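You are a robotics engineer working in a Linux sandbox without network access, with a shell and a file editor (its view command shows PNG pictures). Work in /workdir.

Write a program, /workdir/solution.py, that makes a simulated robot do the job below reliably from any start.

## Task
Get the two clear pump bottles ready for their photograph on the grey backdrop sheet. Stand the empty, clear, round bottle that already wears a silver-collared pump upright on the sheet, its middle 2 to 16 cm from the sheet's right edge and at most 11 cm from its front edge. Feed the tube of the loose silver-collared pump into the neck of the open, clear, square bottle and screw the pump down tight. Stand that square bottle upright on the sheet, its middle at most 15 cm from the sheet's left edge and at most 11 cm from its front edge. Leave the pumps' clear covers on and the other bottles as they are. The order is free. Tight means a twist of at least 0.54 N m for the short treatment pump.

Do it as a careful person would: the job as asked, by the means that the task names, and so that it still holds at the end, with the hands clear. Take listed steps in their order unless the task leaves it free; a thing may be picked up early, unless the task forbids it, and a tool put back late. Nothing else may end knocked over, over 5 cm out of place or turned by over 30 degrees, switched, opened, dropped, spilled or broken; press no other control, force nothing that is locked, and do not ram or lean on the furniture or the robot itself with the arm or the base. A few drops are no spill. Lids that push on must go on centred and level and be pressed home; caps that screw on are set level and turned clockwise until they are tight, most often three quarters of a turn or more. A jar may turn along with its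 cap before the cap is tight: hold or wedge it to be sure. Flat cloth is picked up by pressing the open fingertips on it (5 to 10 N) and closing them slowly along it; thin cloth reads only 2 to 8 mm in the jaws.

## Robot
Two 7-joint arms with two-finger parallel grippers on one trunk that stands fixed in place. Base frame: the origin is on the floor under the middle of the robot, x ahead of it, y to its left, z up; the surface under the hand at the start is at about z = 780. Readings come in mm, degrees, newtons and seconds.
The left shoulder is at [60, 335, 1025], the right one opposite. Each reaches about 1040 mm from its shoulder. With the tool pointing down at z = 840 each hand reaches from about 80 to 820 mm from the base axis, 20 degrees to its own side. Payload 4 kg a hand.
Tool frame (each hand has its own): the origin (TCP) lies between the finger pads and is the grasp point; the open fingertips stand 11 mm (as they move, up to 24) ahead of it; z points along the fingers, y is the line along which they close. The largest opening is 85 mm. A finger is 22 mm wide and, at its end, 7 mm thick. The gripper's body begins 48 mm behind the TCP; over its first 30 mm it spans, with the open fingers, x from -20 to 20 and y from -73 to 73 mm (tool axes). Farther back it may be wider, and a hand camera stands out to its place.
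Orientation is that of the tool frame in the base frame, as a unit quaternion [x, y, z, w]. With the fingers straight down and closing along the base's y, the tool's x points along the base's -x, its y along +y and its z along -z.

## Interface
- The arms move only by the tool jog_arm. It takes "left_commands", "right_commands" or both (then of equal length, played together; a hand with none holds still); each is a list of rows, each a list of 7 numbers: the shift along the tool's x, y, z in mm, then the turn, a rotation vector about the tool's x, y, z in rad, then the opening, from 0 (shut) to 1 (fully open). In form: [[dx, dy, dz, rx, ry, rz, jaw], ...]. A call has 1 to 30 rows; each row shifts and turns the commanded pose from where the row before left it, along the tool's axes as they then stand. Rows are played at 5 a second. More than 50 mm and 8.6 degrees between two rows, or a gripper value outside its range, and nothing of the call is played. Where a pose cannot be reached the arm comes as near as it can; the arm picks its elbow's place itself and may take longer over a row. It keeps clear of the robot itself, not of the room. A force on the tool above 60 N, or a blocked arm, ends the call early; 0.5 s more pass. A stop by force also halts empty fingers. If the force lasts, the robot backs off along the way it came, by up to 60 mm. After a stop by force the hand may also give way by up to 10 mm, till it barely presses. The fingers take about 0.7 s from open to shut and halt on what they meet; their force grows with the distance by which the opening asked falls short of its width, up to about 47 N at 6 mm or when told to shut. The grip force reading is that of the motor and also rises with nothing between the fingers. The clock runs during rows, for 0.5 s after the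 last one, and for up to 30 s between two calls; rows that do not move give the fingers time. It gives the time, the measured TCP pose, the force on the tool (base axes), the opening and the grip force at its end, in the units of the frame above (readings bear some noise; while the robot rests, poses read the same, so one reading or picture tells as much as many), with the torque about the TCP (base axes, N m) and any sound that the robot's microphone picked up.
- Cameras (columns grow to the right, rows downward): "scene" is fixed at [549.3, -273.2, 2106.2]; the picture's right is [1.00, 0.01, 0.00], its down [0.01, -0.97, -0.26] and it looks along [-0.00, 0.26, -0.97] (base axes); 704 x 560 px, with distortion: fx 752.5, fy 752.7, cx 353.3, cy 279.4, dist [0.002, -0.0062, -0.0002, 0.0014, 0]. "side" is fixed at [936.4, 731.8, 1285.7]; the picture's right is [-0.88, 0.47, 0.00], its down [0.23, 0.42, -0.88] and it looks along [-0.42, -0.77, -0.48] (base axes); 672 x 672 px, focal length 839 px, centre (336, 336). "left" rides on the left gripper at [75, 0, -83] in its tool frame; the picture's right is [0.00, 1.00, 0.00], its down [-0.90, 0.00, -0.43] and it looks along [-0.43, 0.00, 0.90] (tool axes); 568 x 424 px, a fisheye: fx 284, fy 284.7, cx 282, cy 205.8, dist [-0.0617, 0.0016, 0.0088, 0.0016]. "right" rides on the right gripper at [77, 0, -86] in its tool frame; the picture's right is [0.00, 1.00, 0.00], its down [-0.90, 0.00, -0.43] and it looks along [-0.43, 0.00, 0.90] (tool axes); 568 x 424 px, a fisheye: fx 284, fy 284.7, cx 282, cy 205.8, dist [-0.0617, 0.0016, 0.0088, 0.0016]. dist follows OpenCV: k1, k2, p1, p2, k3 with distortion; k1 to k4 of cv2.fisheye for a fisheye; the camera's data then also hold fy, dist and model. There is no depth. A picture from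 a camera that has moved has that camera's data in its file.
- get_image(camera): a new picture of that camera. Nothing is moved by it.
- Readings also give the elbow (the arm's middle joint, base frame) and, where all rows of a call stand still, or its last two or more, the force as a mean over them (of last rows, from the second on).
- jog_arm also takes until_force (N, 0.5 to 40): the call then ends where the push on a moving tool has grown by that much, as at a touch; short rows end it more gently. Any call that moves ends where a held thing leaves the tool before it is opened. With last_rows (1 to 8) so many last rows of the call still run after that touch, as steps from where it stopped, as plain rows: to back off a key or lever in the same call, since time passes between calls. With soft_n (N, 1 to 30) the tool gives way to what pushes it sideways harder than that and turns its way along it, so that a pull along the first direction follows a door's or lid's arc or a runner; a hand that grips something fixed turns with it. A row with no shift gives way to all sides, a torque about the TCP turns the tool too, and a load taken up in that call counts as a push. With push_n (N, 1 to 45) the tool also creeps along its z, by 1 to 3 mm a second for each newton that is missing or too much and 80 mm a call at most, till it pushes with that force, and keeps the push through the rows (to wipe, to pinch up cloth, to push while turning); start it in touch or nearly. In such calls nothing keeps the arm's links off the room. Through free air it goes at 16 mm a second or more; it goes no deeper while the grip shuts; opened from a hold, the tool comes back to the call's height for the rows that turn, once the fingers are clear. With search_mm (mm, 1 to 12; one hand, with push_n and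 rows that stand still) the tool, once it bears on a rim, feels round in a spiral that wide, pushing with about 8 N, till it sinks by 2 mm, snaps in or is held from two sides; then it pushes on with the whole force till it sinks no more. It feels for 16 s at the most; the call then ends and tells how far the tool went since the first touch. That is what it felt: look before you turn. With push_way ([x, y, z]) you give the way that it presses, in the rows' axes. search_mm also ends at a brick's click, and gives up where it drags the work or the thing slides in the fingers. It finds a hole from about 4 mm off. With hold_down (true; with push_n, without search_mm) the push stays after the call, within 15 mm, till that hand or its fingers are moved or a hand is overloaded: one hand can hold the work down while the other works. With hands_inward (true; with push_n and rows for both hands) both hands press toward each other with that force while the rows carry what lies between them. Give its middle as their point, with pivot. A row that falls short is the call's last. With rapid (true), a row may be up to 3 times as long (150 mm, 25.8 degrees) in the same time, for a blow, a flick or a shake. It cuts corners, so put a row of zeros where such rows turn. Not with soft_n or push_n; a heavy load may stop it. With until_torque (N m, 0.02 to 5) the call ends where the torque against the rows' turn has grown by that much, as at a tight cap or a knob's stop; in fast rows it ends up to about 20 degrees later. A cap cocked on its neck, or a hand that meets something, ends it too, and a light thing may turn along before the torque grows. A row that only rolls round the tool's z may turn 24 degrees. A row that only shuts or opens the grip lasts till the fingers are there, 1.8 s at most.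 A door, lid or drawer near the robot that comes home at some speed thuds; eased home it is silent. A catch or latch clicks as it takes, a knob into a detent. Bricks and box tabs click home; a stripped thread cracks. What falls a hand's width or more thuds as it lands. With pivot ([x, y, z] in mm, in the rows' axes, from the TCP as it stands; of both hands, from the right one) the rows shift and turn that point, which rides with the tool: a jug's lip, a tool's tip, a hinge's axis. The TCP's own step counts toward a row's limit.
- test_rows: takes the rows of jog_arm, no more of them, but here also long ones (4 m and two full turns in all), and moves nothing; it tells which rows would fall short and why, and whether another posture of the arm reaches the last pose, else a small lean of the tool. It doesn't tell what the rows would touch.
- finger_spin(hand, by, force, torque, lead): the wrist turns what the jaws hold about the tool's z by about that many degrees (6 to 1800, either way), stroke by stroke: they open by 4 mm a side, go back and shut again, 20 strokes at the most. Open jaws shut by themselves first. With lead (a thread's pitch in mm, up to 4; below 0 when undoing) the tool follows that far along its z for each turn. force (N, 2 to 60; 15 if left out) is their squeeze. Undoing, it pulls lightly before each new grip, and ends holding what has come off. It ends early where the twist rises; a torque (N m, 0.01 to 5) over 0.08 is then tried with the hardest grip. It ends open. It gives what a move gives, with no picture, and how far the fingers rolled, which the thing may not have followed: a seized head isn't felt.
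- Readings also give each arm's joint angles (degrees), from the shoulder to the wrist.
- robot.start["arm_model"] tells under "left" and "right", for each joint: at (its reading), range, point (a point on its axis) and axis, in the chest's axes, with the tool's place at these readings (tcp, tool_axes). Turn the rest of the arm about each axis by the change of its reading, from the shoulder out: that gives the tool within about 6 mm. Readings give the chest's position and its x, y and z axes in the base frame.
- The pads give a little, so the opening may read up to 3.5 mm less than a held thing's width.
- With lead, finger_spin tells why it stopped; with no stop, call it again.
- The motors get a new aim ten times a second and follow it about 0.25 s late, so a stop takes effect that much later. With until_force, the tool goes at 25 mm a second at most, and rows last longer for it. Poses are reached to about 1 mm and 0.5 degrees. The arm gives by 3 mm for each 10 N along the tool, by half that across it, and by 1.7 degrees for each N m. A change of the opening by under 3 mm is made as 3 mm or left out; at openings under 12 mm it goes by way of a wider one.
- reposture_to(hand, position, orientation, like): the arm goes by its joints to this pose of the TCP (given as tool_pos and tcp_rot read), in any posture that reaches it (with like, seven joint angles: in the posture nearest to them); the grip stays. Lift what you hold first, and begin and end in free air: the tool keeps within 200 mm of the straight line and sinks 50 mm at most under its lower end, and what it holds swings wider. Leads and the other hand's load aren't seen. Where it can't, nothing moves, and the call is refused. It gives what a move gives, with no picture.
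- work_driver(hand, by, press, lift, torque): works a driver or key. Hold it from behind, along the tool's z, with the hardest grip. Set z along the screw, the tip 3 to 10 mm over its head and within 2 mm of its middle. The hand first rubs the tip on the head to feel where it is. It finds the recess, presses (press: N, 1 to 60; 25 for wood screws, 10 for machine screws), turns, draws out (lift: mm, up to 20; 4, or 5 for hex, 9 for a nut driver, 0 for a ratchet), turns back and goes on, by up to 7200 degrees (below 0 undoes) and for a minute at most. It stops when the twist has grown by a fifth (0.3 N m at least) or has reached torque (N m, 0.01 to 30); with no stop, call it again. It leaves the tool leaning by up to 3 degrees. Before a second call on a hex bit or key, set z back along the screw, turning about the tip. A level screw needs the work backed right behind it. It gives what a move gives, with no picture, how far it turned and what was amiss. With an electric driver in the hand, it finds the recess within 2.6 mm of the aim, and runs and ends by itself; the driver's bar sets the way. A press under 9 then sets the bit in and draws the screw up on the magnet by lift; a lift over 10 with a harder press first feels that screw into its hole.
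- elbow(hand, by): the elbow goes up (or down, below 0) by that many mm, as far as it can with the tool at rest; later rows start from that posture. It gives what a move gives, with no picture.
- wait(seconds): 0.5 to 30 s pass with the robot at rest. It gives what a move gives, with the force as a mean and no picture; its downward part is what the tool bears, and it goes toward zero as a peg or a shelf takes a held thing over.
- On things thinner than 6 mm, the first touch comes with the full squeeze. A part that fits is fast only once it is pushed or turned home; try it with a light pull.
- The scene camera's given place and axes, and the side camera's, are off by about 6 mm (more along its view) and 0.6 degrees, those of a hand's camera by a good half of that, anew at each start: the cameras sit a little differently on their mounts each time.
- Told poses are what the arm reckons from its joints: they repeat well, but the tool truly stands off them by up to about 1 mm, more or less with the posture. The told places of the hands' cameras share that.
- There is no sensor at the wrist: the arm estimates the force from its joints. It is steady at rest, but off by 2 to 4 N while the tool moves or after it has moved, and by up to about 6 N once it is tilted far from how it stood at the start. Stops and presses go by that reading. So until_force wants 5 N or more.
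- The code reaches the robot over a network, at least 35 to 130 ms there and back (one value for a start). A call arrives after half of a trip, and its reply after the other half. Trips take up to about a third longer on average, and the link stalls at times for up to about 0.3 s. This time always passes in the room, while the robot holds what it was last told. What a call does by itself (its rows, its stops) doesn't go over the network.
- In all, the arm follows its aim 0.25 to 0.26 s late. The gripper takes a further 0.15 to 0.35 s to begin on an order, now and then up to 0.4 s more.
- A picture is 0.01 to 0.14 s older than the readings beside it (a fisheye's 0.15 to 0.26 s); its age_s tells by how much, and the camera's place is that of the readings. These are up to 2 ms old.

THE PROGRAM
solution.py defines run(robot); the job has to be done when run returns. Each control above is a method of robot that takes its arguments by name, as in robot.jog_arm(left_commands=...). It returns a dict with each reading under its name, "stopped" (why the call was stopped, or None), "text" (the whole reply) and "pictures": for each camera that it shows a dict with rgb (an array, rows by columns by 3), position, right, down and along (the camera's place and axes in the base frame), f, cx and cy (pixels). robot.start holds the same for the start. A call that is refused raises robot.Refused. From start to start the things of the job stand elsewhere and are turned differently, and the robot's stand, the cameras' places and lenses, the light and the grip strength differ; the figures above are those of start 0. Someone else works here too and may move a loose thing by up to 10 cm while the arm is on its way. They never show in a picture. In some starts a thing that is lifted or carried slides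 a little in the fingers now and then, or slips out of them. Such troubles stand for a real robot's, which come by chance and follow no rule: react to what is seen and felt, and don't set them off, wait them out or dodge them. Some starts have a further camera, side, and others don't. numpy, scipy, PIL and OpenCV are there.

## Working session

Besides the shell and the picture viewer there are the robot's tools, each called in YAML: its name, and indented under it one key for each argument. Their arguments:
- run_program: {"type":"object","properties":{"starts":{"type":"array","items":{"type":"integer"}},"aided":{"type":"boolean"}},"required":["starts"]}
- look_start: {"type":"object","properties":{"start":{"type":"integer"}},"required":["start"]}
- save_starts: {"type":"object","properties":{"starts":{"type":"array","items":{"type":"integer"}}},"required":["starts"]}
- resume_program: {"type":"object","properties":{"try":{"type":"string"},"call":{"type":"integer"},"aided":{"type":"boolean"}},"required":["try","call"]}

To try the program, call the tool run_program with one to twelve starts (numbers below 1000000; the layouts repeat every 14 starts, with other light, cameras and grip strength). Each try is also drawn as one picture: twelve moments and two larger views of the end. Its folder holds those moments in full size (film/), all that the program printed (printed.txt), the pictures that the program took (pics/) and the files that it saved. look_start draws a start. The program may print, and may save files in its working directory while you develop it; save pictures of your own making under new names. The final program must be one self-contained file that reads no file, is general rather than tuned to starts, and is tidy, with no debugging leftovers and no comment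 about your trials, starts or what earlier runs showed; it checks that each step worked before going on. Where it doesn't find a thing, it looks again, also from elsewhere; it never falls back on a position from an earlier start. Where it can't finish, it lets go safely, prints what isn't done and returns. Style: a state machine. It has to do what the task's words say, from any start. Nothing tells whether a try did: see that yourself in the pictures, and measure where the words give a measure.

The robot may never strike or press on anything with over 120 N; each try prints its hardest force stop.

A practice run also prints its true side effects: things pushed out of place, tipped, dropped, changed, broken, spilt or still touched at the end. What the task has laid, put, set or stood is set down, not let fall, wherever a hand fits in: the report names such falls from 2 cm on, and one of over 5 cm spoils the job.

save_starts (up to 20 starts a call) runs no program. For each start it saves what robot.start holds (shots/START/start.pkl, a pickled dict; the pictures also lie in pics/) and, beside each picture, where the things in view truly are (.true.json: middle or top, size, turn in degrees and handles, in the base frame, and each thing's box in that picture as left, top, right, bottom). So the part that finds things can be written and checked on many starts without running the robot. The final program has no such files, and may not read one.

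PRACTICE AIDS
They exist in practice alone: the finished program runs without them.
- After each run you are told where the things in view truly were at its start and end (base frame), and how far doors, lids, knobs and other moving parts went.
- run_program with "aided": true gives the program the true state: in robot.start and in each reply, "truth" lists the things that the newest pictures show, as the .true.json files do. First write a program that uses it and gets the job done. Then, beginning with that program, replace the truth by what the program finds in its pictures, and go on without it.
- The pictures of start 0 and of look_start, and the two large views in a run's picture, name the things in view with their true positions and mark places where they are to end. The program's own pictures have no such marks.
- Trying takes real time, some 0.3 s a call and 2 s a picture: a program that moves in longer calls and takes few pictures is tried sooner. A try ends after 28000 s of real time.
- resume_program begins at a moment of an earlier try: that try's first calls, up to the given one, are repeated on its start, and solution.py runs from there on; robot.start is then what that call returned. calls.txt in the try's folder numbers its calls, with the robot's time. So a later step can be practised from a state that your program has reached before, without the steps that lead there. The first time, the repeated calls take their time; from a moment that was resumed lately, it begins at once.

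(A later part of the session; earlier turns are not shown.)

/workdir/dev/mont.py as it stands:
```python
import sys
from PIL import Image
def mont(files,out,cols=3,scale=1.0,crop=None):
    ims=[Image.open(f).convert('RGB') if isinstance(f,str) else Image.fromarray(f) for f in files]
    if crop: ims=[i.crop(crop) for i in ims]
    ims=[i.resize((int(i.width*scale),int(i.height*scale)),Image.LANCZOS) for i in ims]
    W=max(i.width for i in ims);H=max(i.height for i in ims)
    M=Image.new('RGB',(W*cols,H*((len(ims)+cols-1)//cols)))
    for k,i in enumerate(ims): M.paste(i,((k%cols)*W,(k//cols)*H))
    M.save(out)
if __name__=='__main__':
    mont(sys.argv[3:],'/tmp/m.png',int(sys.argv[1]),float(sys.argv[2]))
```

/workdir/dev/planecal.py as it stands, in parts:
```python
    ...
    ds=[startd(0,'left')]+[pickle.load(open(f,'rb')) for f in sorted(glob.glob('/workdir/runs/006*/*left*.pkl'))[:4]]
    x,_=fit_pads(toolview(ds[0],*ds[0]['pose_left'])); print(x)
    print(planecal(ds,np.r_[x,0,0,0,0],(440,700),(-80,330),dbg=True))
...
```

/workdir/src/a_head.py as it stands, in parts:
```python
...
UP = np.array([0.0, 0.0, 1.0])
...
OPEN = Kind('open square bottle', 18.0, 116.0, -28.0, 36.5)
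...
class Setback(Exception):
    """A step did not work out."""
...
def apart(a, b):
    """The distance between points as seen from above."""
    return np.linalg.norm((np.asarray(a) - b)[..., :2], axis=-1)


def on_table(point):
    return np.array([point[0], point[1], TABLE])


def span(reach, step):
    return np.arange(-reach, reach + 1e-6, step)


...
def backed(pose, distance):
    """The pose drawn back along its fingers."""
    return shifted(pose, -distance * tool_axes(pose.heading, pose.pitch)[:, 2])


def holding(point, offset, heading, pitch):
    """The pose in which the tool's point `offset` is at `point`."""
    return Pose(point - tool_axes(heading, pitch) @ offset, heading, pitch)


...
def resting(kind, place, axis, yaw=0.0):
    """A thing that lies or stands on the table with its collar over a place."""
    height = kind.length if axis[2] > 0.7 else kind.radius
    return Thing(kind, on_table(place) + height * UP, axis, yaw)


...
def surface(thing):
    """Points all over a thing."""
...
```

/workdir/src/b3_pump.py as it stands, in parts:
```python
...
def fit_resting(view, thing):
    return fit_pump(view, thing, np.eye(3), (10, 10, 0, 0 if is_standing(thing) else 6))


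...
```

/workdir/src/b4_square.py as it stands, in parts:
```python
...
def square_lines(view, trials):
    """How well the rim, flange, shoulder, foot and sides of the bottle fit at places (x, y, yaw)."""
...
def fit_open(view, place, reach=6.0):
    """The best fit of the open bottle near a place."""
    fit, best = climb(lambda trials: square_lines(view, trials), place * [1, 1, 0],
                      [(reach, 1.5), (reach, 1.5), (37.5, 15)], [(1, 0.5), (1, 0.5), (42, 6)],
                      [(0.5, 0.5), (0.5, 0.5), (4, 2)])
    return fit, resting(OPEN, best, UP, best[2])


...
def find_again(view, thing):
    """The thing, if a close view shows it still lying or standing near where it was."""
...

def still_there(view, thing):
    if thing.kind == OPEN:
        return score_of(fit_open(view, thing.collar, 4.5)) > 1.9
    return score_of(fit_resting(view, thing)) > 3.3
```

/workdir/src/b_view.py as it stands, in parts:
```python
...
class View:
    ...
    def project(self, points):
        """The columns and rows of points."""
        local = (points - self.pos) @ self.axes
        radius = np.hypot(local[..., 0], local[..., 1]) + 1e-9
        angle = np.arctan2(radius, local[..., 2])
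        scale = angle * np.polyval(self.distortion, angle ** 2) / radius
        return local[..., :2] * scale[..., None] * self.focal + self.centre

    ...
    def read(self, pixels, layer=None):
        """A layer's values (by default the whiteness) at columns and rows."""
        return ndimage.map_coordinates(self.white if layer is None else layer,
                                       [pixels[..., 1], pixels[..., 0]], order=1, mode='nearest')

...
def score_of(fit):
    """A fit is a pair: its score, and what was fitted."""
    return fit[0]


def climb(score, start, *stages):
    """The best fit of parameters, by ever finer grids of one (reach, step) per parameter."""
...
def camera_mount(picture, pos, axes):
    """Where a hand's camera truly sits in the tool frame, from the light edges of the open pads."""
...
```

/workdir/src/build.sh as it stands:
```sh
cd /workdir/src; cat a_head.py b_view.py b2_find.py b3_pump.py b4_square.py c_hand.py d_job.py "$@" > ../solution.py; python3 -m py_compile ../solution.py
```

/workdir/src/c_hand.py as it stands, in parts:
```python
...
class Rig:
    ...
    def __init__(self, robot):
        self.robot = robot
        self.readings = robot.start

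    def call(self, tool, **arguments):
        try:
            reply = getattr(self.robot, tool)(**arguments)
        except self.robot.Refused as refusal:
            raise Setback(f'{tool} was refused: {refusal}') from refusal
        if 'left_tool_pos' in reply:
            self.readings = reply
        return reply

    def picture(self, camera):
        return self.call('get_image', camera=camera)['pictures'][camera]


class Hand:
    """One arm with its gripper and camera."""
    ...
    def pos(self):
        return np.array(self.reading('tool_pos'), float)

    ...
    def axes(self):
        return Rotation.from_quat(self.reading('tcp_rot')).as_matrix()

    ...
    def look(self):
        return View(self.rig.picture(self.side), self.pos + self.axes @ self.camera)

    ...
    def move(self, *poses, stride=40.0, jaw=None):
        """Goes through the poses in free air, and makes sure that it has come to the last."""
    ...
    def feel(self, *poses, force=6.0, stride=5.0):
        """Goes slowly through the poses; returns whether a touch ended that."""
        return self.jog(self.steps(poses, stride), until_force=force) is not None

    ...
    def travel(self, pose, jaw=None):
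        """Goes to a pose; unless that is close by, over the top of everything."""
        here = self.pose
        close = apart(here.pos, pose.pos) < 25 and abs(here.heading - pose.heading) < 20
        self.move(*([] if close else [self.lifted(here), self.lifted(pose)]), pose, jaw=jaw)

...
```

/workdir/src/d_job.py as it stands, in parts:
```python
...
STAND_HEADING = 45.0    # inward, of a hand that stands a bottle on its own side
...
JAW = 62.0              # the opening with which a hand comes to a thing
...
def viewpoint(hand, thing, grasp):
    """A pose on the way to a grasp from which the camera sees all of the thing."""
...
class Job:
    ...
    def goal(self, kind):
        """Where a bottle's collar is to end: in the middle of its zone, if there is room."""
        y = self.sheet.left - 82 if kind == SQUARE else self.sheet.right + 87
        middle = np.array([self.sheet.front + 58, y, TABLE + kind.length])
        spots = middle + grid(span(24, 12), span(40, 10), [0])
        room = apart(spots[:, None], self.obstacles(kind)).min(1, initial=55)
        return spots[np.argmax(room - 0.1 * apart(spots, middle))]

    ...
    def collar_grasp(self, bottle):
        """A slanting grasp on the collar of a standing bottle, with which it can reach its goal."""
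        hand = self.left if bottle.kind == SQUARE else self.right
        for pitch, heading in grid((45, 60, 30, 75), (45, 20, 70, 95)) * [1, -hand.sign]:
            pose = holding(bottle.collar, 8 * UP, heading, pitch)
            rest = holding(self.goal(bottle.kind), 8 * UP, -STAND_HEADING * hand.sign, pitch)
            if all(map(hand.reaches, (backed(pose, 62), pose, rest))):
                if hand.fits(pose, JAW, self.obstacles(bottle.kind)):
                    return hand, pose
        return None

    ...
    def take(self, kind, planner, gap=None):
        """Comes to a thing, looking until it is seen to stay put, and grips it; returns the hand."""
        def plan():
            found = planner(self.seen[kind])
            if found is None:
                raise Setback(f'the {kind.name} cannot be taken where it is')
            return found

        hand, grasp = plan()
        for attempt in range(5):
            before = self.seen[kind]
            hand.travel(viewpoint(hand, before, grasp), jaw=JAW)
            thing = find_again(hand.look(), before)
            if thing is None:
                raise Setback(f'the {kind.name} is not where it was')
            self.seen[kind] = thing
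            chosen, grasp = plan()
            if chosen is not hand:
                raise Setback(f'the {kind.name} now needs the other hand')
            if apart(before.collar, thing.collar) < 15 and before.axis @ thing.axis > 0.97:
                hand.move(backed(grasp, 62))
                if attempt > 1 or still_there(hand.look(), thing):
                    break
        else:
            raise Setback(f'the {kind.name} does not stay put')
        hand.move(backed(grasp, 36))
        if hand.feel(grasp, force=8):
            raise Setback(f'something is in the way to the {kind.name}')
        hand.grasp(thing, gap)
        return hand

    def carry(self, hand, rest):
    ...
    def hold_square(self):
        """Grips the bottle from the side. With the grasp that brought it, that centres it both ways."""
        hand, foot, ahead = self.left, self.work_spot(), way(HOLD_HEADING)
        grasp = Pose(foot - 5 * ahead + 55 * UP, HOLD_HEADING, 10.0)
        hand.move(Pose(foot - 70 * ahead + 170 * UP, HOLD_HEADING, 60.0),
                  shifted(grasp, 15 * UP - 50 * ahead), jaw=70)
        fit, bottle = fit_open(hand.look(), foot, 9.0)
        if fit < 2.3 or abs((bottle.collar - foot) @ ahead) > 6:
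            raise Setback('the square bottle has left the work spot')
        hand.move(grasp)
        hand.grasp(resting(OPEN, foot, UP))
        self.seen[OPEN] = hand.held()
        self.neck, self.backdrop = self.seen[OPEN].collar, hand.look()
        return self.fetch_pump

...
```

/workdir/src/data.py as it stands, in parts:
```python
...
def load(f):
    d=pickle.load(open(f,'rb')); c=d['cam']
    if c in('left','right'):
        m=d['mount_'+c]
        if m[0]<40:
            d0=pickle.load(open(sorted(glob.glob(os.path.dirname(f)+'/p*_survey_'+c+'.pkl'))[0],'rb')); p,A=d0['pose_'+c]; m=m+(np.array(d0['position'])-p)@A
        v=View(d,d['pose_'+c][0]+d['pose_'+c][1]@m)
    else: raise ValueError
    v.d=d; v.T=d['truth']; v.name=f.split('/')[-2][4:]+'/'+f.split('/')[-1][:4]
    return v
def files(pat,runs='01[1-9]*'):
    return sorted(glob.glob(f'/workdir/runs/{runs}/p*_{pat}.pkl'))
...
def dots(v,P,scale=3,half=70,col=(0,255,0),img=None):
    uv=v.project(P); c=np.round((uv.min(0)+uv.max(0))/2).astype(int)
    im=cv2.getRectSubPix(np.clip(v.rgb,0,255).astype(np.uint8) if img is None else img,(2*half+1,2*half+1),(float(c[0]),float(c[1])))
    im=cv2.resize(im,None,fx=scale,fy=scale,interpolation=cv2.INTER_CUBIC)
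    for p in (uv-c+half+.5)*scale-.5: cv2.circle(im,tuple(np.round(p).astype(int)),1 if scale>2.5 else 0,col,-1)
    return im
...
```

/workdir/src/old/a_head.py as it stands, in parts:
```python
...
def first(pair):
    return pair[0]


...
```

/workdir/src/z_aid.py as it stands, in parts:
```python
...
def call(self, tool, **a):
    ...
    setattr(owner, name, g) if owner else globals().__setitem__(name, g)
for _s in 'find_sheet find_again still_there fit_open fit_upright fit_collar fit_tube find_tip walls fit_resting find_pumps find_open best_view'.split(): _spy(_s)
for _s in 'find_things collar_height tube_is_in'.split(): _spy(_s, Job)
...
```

```bash
cd /workdir; grep -A3 "== hold_square" runs/017_start19601/log.txt | grep fit_open | head -5; for r in runs/01[4-7]*; do grep -A3 "== hold_square" $r/log.txt | grep -m1 fit_open | cut -c15-18; done | sort | head -8 | tr '\n' ' '; echo; cut -c1-150 runs/017_start11211/log.txt | sed 's/ F \[[^]]*\]//; s/ J \[[^]]*\]//' | grep -B22 "missed the round" | grep -v "pic "; cd src; cat > /tmp/t5.py <<'E'
import sys; sys.path.insert(0,'/workdir/src')
from data import *
ims=[]
for f in [files('hold_square_left','017_start19601')[0],files('hold_square_left','016_start2801')[0]]:
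    v=load(f); t=v.T['square bottle']; foot=on_table(t['centre'])
    fit,b=fit_open(v,foot,9.0); print(fit,b.collar,b.yaw,t['centre'],t['yaw'],v.d['mount_left'],v.centre,v.focal, v.project(foot+116*UP))
    im=np.clip(v.rgb,0,255).astype(np.uint8).copy()
    for p in v.project(surface(resting(OPEN,foot,UP)))[::3]: cv2.circle(im,tuple(np.round(p).astype(int)),0,(0,255,0),-1)
    ims.append(im)
cv2.imwrite('/tmp/a.png',np.hstack(ims)[...,::-1])
E
python3 /tmp/t5.py
```

```text
    fit_open (2.3643503, open square bottle [555.  38. 896.] [ 0.  0. 57.] 20)
    fit_open (2.2034998, open square bottle [556.5  37.  896. ] [ 0.  0. 57.] 20)
    fit_open (2.267167, open square bottle [558.   37.5 896. ] [ 0.  0. 57.] 20)
    fit_open (2.097086, open square bottle [557.5  37.5 896. ] [ 0.  0. 57.] 20)
    fit_open (2.0043678, open square bottle [557.5  32.  896. ] [ 0.  0. 57.] 22)
2.36 2.87 3.01 3.02 3.13 3.14 3.22 3.22 
t326 r [ 567.5 -185.9 1069.7] 180 88 gap 85.3   
t328 l [ 591.5  139.9 1118. ] -180 116 gap 85.3   
t330 r [ 600.3 -186.4 1115.7] 180 116 gap 85.3   
    find_things (square bottle [714.  203.5 890.7] [ 0.  0. 57.], round bottle [ 691.  -132.   899.8] [ 0.  0. 57.])
== move_standing
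t336 r [ 604.5 -206.5 1008.4] 60 50 gap 62.4   
t338 r [ 605.7 -209.2  915.9] 45 45 gap 62.4   
    walls 0.40139395
    fit_resting (4.0220346, round bottle [ 695.8 -132.   899.8] [ 0.  0. 57.])
    find_again round bottle [ 695.8 -132.   899.8] [ 0.  0. 57.]
t339 r [ 661.1 -166.8  949.6] 45 45 gap 62.4   
    fit_resting (3.5585976, round bottle [ 695.8 -132.5  899.8] [ 0.  0. 57.])
    still_there True
t340 r [ 673.3 -154.   930.8] 45 45 gap 62.4   
t342 r [ 691.8 -136.3  904.9] 45 45 gap 62.4   
t344 r [ 691.7 -136.1  906.1] 45 45 gap 32.1   
!! t344 move_standing SETBACK the right hand missed the round bottle
2.3667502 [557.   30.5 896. ] 24.5 [560.0, 29.0, 838.0] 121.0 [ 73.64378582  -1.9        -78.99291243] [282.  205.8] [284.  284.7] [283.36416324 118.76741712]
3.3305178 [563.   27.5 896. ] 24.5 [561.0, 32.0, 838.0] 108.0 [ 76.2  -2.  -89.5] [282.  205.8] [284.  284.7] [279.55664757 125.93104613]
```

View /tmp/a.png

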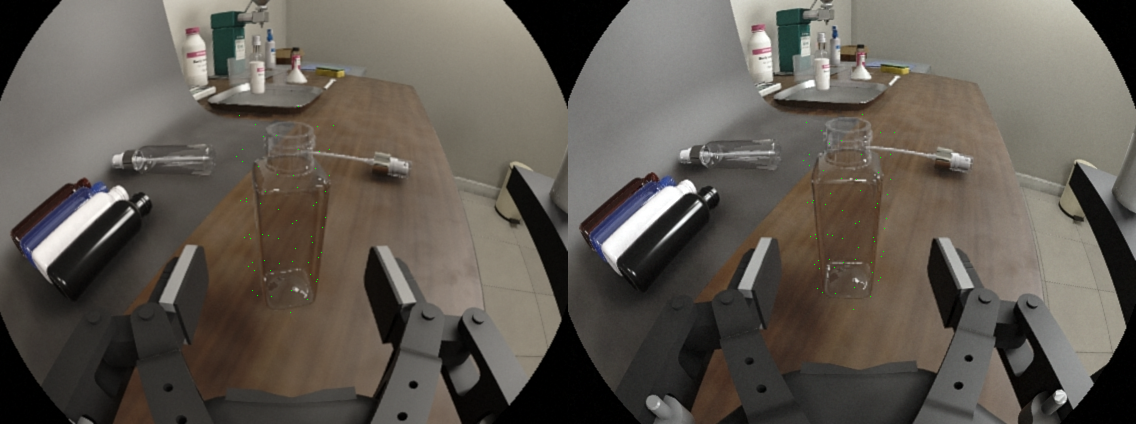

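```bash
cd /workdir/src; cat > /tmp/t6.py <<'E'
import sys; sys.path.insert(0,'/workdir/src')
from data import *
import copy
for r in sorted(glob.glob('/workdir/runs/01[5-7]*')):
    fs=sorted(glob.glob(r+'/p*hold_square_left.pkl'))
    if not fs or ('19601' not in r and '015' not in r): continue
    for f in fs[:3 if '19601' in r else 1]:
        v=load(f); t=v.T['square bottle']; p,A=v.d['pose_left']
        if 'square bottle' not in v.d['fresh']: print('stale',end=' ')
        best=(-9,)
        base=v.pos.copy()
        for dz in span(8,1):
            v.pos=base+dz*UP
            fit,b=climb(lambda tr: square_lines(v,tr), np.array([*t['centre'][:2],t['yaw']],float),[(9,1),(9,1),(4,4)])
            if fit>best[0]: best=(fit,dz,b)
        fit,dz,b=best
        need=np.array([*(np.array(t['centre'][:2])-b[:2]),dz])@A
        given=(np.array(v.d['position'])-p)@A
        print(v.name,'fit %.2f'%fit,'mount-given',np.round(v.d['mount_left']-given,1),'further need',np.round(need,1),t['centre'],t['yaw'])
E
python3 /tmp/t6.py; ls /workdir/runs/017_start19601/pics | head -5
```

```text
start17/p007 fit 3.35 mount-given [-1.  -1.  10.2] further need [-1.7 -0.6  1.6] [576.0, 29.0, 838.0] 106.0
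start18/p007 fit 3.46 mount-given [ 4.6  0.8 -2.6] further need [-1.2 -0.5  4.7] [576.0, 31.0, 838.0] 13.0
start19/p007 fit 3.30 mount-given [-0.   1.8 -0.8] further need [-0.8 -0.6  1.4] [558.0, 30.0, 838.0] -160.0
start20/p007 fit 3.29 mount-given [-2.3  0.3  0.9] further need [-0.5 -1.  -2.8] [576.0, 31.0, 838.0] -75.0
start21/p007 fit 3.37 mount-given [ 1.1 -2.9 -3.8] further need [-0.2 -0.3 -0.9] [561.0, 29.0, 838.0] -159.0
start22/p007 fit 3.37 mount-given [ 0.5  0.9 -2.6] further need [-0.1  0.9 -0.3] [557.0, 31.0, 838.0] 109.0
start23/p007 fit 3.44 mount-given [ 2.4  3.1 -1. ] further need [ 0.4 -0.1 -3.3] [561.0, 31.0, 838.0] -68.0
start24/p007 fit 3.71 mount-given [0.1 0.3 1. ] further need [-0.9 -0.9  0.5] [561.0, 31.0, 838.0] 16.0
start25/p007 fit 3.25 mount-given [-4.3  1.3  5.1] further need [-0.4 -2.  -2.4] [560.0, 32.0, 838.0] -72.0
start26/p007 fit 3.46 mount-given [1.4 0.2 4.5] further need [-0.2 -0.3 -0.9] [557.0, 30.0, 838.0] 18.0
start27/p007 fit 3.30 mount-given [-1.1 -1.9  2.3] further need [-1.6  0.7  2.2] [562.0, 31.0, 838.0] 110.0
start19601/p007 fit 3.69 mount-given [-2.9 -1.4  7.5] further need [ 4.1 -2.8  0.3] [560.0, 29.0, 838.0] 121.0
start19601/p014 fit 3.50 mount-given [-2.7 -1.6  7.7] further need [ 3.9 -2.3 -1. ] [560.0, 29.0, 838.0] 110.0
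start19601/p021 fit 3.67 mount-given [-2.4 -1.4  7.9] further need [ 4.1 -2.8  0.3] [562.0, 29.0, 838.0] 109.0
000_left.json
000_left.png
000_right.json
000_right.png
000_scene.json
```

```bash
cd /workdir/src; cat > /tmp/t7.py <<'E'
import sys; sys.path.insert(0,'/workdir/src')
from data import *
ims=[]
for r in ('017_start19601','015_start17','015_start24'):
    f=files('survey_left',r)[0]; v=load(f); p,A=v.d['pose_left']
    pts=[]
    for side in (-1,1):
        P=[[11,side*y,z] for z in np.linspace(-20,7,10) for y in (44.2,49.75)]+[[11,side*y,8.9] for y in np.linspace(45.5,48.5,6)]
        pts.append(dots(v,p+np.array(P)@A.T,4,50))
    print(r,v.d['mount_left'],camera_mount(v.d,p,A), np.round(v.axes.T@A,3).tolist(), v.focal,v.centre)
    ims.append(np.vstack(pts))
cv2.imwrite('/tmp/a.png',np.hstack(ims)[...,::-1])
E
python3 /tmp/t7.py
```

```text
017_start19601 [ 73.64378582  -1.9        -78.99291243] [ 73.50190617  -2.02355055 -79.24864786] [[0.001, 1.0, -0.002], [-0.903, 0.0, -0.43], [-0.43, 0.002, 0.903]] [284.  284.7] [282.  205.8]
015_start17 [ 75.67171888  -0.27358298 -75.84530186] [ 75.66490418  -0.2486351  -75.72679663] [[-0.001, 1.0, -0.001], [-0.902, -0.002, -0.431], [-0.431, 0.001, 0.902]] [284.  284.7] [282.  205.8]
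015_start24 [ 76.8   0.9 -85.2] [ 76.66151696   0.92579312 -85.30688   ] [[-0.001, 1.0, -0.001], [-0.903, -0.001, -0.429], [-0.429, 0.001, 0.903]] [284.  284.7] [282.  205.8]
```

View /tmp/a.png

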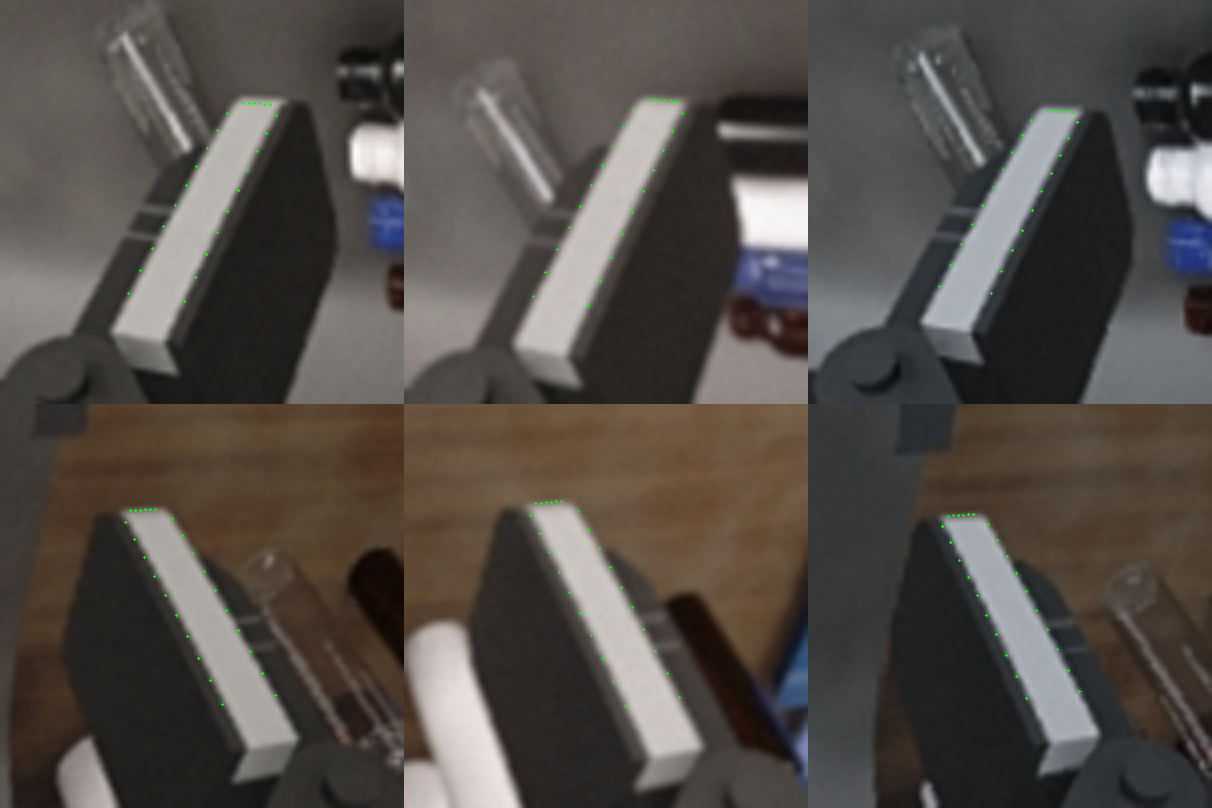

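```bash
cd /workdir; cut -c1-170 runs/017_start19601/log.txt | sed -n '/== fetch_square/,/== recover/p' | head -26; cd src; cat > /tmp/t8.py <<'E'
import sys; sys.path.insert(0,'/workdir/src')
from data import *
for f in sorted(glob.glob('/workdir/runs/017_start19601/p0[01]*_left.pkl')):
    v=load(f); t=v.T['square bottle']; p,A=v.d['pose_left']; best=(-9,); base=v.pos.copy()
    for dz in span(8,1):
        v.pos=base+dz*UP
        fit,b=climb(lambda tr: square_lines(v,tr), np.array([*t['centre'][:2],t['yaw']],float),[(12,1),(12,1),(0,4)])
        if fit>best[0]: best=(fit,dz,b)
    fit,dz,b=best; v.pos=base
    need=np.array([*(np.array(t['centre'][:2])-b[:2]),dz]); c=np.array(t['centre'],float)
    print(f[-28:],'%.2f'%fit,'need(cam axes)',np.round(need@v.axes,1),'dist %.0f'%np.linalg.norm(c-base),'px',np.round(v.project(c-need)-v.project(c),1),'at',np.round(v.project(c)),'age',v.d.get('age_s'))
E
python3 /tmp/t8.py
```

```text
== fetch_square
t17 l [602.5  82.2 990.2] -137 90 F [1.0, -0.2, 0.7] gap 62.4 J [15, 44, -22, 54, 15, 84, 104]   
  pic 5 left
    find_again open square bottle [570.5  49.5 896. ] [ 0.  0. 57.] 40
t19 l [570.1  48.9 929.8] -140 90 F [1.3, -0.4, -0.2] gap 62.4 J [18, 44, -22, 65, 16, 74, 101]   
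  pic 6 left
    fit_open (3.208446, open square bottle [572.  50. 896.] [ 0.  0. 57.] -40)
    still_there True
t20 l [571.2  50.4 904.1] -140 90 F [1.3, -1.1, -0.1] gap 62.4 J [18, 46, -22, 67, 17, 70, 101]   
t22 l [570.3  49.3 868. ] -140 90 F [0.9, -0.9, 0.4] gap 62.4 J [18, 48, -22, 70, 18, 65, 100]   
t24 l [570.5  49.5 868.5] -141 90 F [0.8, -0.9, 0.6] gap 38.4 J [18, 48, -22, 70, 18, 65, 100]   
t25 l [558.8  30.3 879.6] -160 90 F [1.7, -0.8, -0.2] gap 38.4 J [18, 48, -27, 70, 21, 67, 115]   
      in hand square bottle [-1.9 -0.9 29.6] 121.0 1
t27 l [557.5  29.4 868.1] -160 90 F [1.2, -1.3, 0.5] gap 38.4 J [18, 49, -26, 70, 22, 66, 114] stopped in row 6 (left hand): the force on the tool changed by as much as w
      in hand square bottle [-1.2 -1.1 30.1] 121.0 0
t28 l [557.6  29.5 868. ] -160 90 F [1.4, -1.3, 0.3] gap 62.4 J [18, 49, -26, 70, 22, 66, 114]   
t29 l [557.7  30.7 943.9] -160 90 F [1.4, -0.5, 0.3] gap 62.4 J [18, 44, -28, 64, 20, 75, 117]   
== hold_square
t34 l [539.3  82.2 849.6] -70 10 F [5.3, -2.3, 3.8] gap 70.3 J [-50, 100, -73, 116, -10, 1, 117]   
  pic 7 left
    fit_open (2.3643503, open square bottle [555.  38. 896.] [ 0.  0. 57.] 20)
!! t34 hold_square SETBACK the square bottle has left the work spot
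== recover
== fetch_square
t64 l [596.3  54.3 989.7] -145 90 F [1.6, -0.5, 0.6] gap 62.4 J [12, 49, -40, 51, 29, 88, 102]   
  pic 12 left
rt19601/p001_survey_left.pkl 2.87 need(cam axes) [ 1.   3.7 -6. ] dist 345 px [ 0.6 -2.2] at [206. 162.] age 0.215
rt19601/p002_survey_left.pkl 2.79 need(cam axes) [ 0.1  5.  -6.6] dist 345 px [ 1.8 -0.3] at [201.  32.] age 0.229
1/p005_fetch_square_left.pkl 2.01 need(cam axes) [-1.5  2.2 -7.8] dist 233 px [1.9 0.4] at [279. 116.] age 0.228
1/p006_fetch_square_left.pkl 3.25 need(cam axes) [-1.4  0.1  0.1] dist 187 px [ 2.1 -0.2] at [281. 198.] age 0.226
01/p007_hold_square_left.pkl 3.52 need(cam axes) [-2.6 -3.3 -3.9] dist 156 px [4.6 5.6] at [284. 221.] age 0.216
rt19601/p008_survey_left.pkl 2.22 need(cam axes) [ 0.   3.8 -3.8] dist 348 px [ 1.1 -2.5] at [189. 153.] age 0.239
rt19601/p009_survey_left.pkl 2.50 need(cam axes) [-1.   6.1 -3.6] dist 348 px [ 2.4 -2.3] at [184.  25.] age 0.219
1/p012_fetch_square_left.pkl 2.66 need(cam axes) [-2.5  2.6 -1. ] dist 233 px [ 3.1 -2.5] at [284. 116.] age 0.215
1/p013_fetch_square_left.pkl 2.73 need(cam axes) [-1.9  1.1  0.5] dist 187 px [ 2.9 -1.7] at [281. 196.] age 0.235
01/p014_hold_square_left.pkl 3.50 need(cam axes) [-2.3 -3.1 -2.5] dist 156 px [4.  5.3] at [284. 220.] age 0.225
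rt19601/p015_survey_left.pkl 3.00 need(cam axes) [ 1.1  4.1 -6.9] dist 348 px [ 1.1 -2.2] at [188. 152.] age 0.223
rt19601/p016_survey_left.pkl 2.69 need(cam axes) [-6.  -3.   7.5] dist 347 px [ 2.7 -2.3] at [186.  24.] age 0.213
1/p019_fetch_square_left.pkl 2.57 need(cam axes) [-1.9  2.7  0.2] dist 233 px [ 2.3 -3.1] at [283. 113.] age 0.211
```

```bash
cd /workdir/src; cat > /tmp/t9.py <<'E'
import glob,re,pickle,numpy as np
E=[]
for r in sorted(glob.glob('/workdir/runs/01[4-7]*')):
    L=open(r+'/log.txt').read().split('\n')
    for i,l in enumerate(L):
        if 'find_again open' in l and i+3<len(L) and 'fit_open' in L[i+3]:
            n=int(L[i+2].split()[1]); t=pickle.load(open(glob.glob(r+'/p%03d_*'%n)[0],'rb'))['truth']['square bottle']
            row=[]
            for x in (l,L[i+3]):
                p=[float(a) for a in re.search(r'bottle \[([^]]*)\]',x).group(1).split()]; y=float(x.rstrip(')').split()[-1])
                row+=[np.hypot(p[0]-t['centre'][0],p[1]-t['centre'][1]),abs((y-t['yaw']+45)%90-45)]
            E.append(row+[float(L[i+3].split('(')[1][:4])])
E=np.array(E); np.set_printoptions(precision=1,suppress=True); print(len(E)); print(np.percentile(E,[0,50,90,100],axis=0))
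E
python3 /tmp/t9.py
```

```text
54
[[ 0.5  0.   0.   0.   2.1]
 [ 2.5  3.   1.1  2.5  2.8]
 [ 3.2  5.7  2.   5.   3.1]
 [ 3.9 11.   3.6  9.   3.5]]
```

```bash
cd /workdir/src; cat > ed.py <<'E'
def sub(f,*pairs):
    s=open('/workdir/src/'+f).read()
    for a,b in pairs:
        assert s.count(a)==1,(f,a,s.count(a))
        s=s.replace(a,b)
    open('/workdir/src/'+f,'w').write(s)
E
python3 - <<'E'
from ed import sub
sub('b4_square.py',('''def still_there(view, thing):
    if thing.kind == OPEN:
        return score_of(fit_open(view, thing.collar, 4.5)) > 1.9
    return score_of(fit_resting(view, thing)) > 3.3
''','''def confirm(view, thing):
    """The thing, if a last look before the grasp shows it where it was."""
    if thing.kind == OPEN:
        fit, bottle = fit_open(view, thing.collar, 4.5)
        return bottle if fit > 1.9 else None
    return thing if score_of(fit_resting(view, thing)) > 3.3 else None
'''))
sub('c_hand.py',('''        self.readings = robot.start

''','''        self.readings = robot.start
        self.at_rest = True

'''),
('''        if 'left_tool_pos' in reply:
''','''        self.at_rest = tool in ('wait', 'get_image')
        if 'left_tool_pos' in reply:
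'''),
('''    def picture(self, camera):
''','''    def picture(self, camera):
        """A picture is older than its readings, so the arms come to rest first."""
        if not self.at_rest:
            self.call('wait', seconds=0.5)
'''))
sub('d_job.py',('''        def plan():
            found = planner(self.seen[kind])
            if found is None:
                raise Setback(f'the {kind.name} cannot be taken where it is')
            return found

        hand, grasp = plan()
        for attempt in range(5):
            before = self.seen[kind]
            hand.travel(viewpoint(hand, before, grasp), jaw=JAW)
            thing = find_again(hand.look(), before)
            if thing is None:
                raise Setback(f'the {kind.name} is not where it was')
            self.seen[kind] = thing
            chosen, grasp = plan()
            if chosen is not hand:
                raise Setback(f'the {kind.name} now needs the other hand')
            if apart(before.collar, thing.collar) < 15 and before.axis @ thing.axis > 0.97:
                hand.move(backed(grasp, 62))
                if attempt > 1 or still_there(hand.look(), thing):
                    break
        else:
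            raise Setback(f'the {kind.name} does not stay put')
        hand.move(backed(grasp, 36))
        if hand.feel(grasp, force=8):
            raise Setback(f'something is in the way to the {kind.name}')
        hand.grasp(thing, gap)
        return hand
''','''        def plan(thing, hand=None):
            if thing is None:
                raise Setback(f'the {kind.name} is not where it was')
            self.seen[kind] = thing
            found = planner(thing)
            if found is None or hand not in (None, found[0]):
                raise Setback(f'the {kind.name} cannot be taken as planned')
            return found

        hand, grasp = plan(self.seen[kind])
        for attempt in range(5):
            before = self.seen[kind]
            hand.travel(viewpoint(hand, before, grasp), jaw=JAW)
            thing = find_again(hand.look(), before)
            _, grasp = plan(thing, hand)
            if apart(before.collar, thing.collar) < 15 and before.axis @ thing.axis > 0.97:
                hand.move(backed(grasp, 62))
                closer = confirm(hand.look(), thing)
                if closer or attempt > 1:
                    _, grasp = plan(closer or thing, hand)
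                    break
        else:
            raise Setback(f'the {kind.name} does not stay put')
        hand.move(backed(grasp, 36))
        if hand.feel(grasp, force=8):
            raise Setback(f'something is in the way to the {kind.name}')
        hand.grasp(self.seen[kind], gap)
        return hand
'''),
("if fit < 2.3 or abs((bottle.collar - foot) @ ahead) > 6:","if fit < 2.0 or abs((bottle.collar - foot) @ ahead) > 7:"),
("""            pose = holding(bottle.collar, 8 * UP, heading, pitch)
            rest = holding(self.goal(bottle.kind), 8 * UP, -STAND_HEADING * hand.sign, pitch)
""","""            pose = holding(bottle.collar + 4 * UP, 8 * UP, heading, pitch)
            rest = holding(self.goal(bottle.kind) + 4 * UP, 8 * UP, -STAND_HEADING * hand.sign, pitch)
"""))
sub('z_aid.py',("find_again still_there","find_again confirm"))
E
sh build.sh z_aid.py y_fault.py
```

```text
(no output)
```

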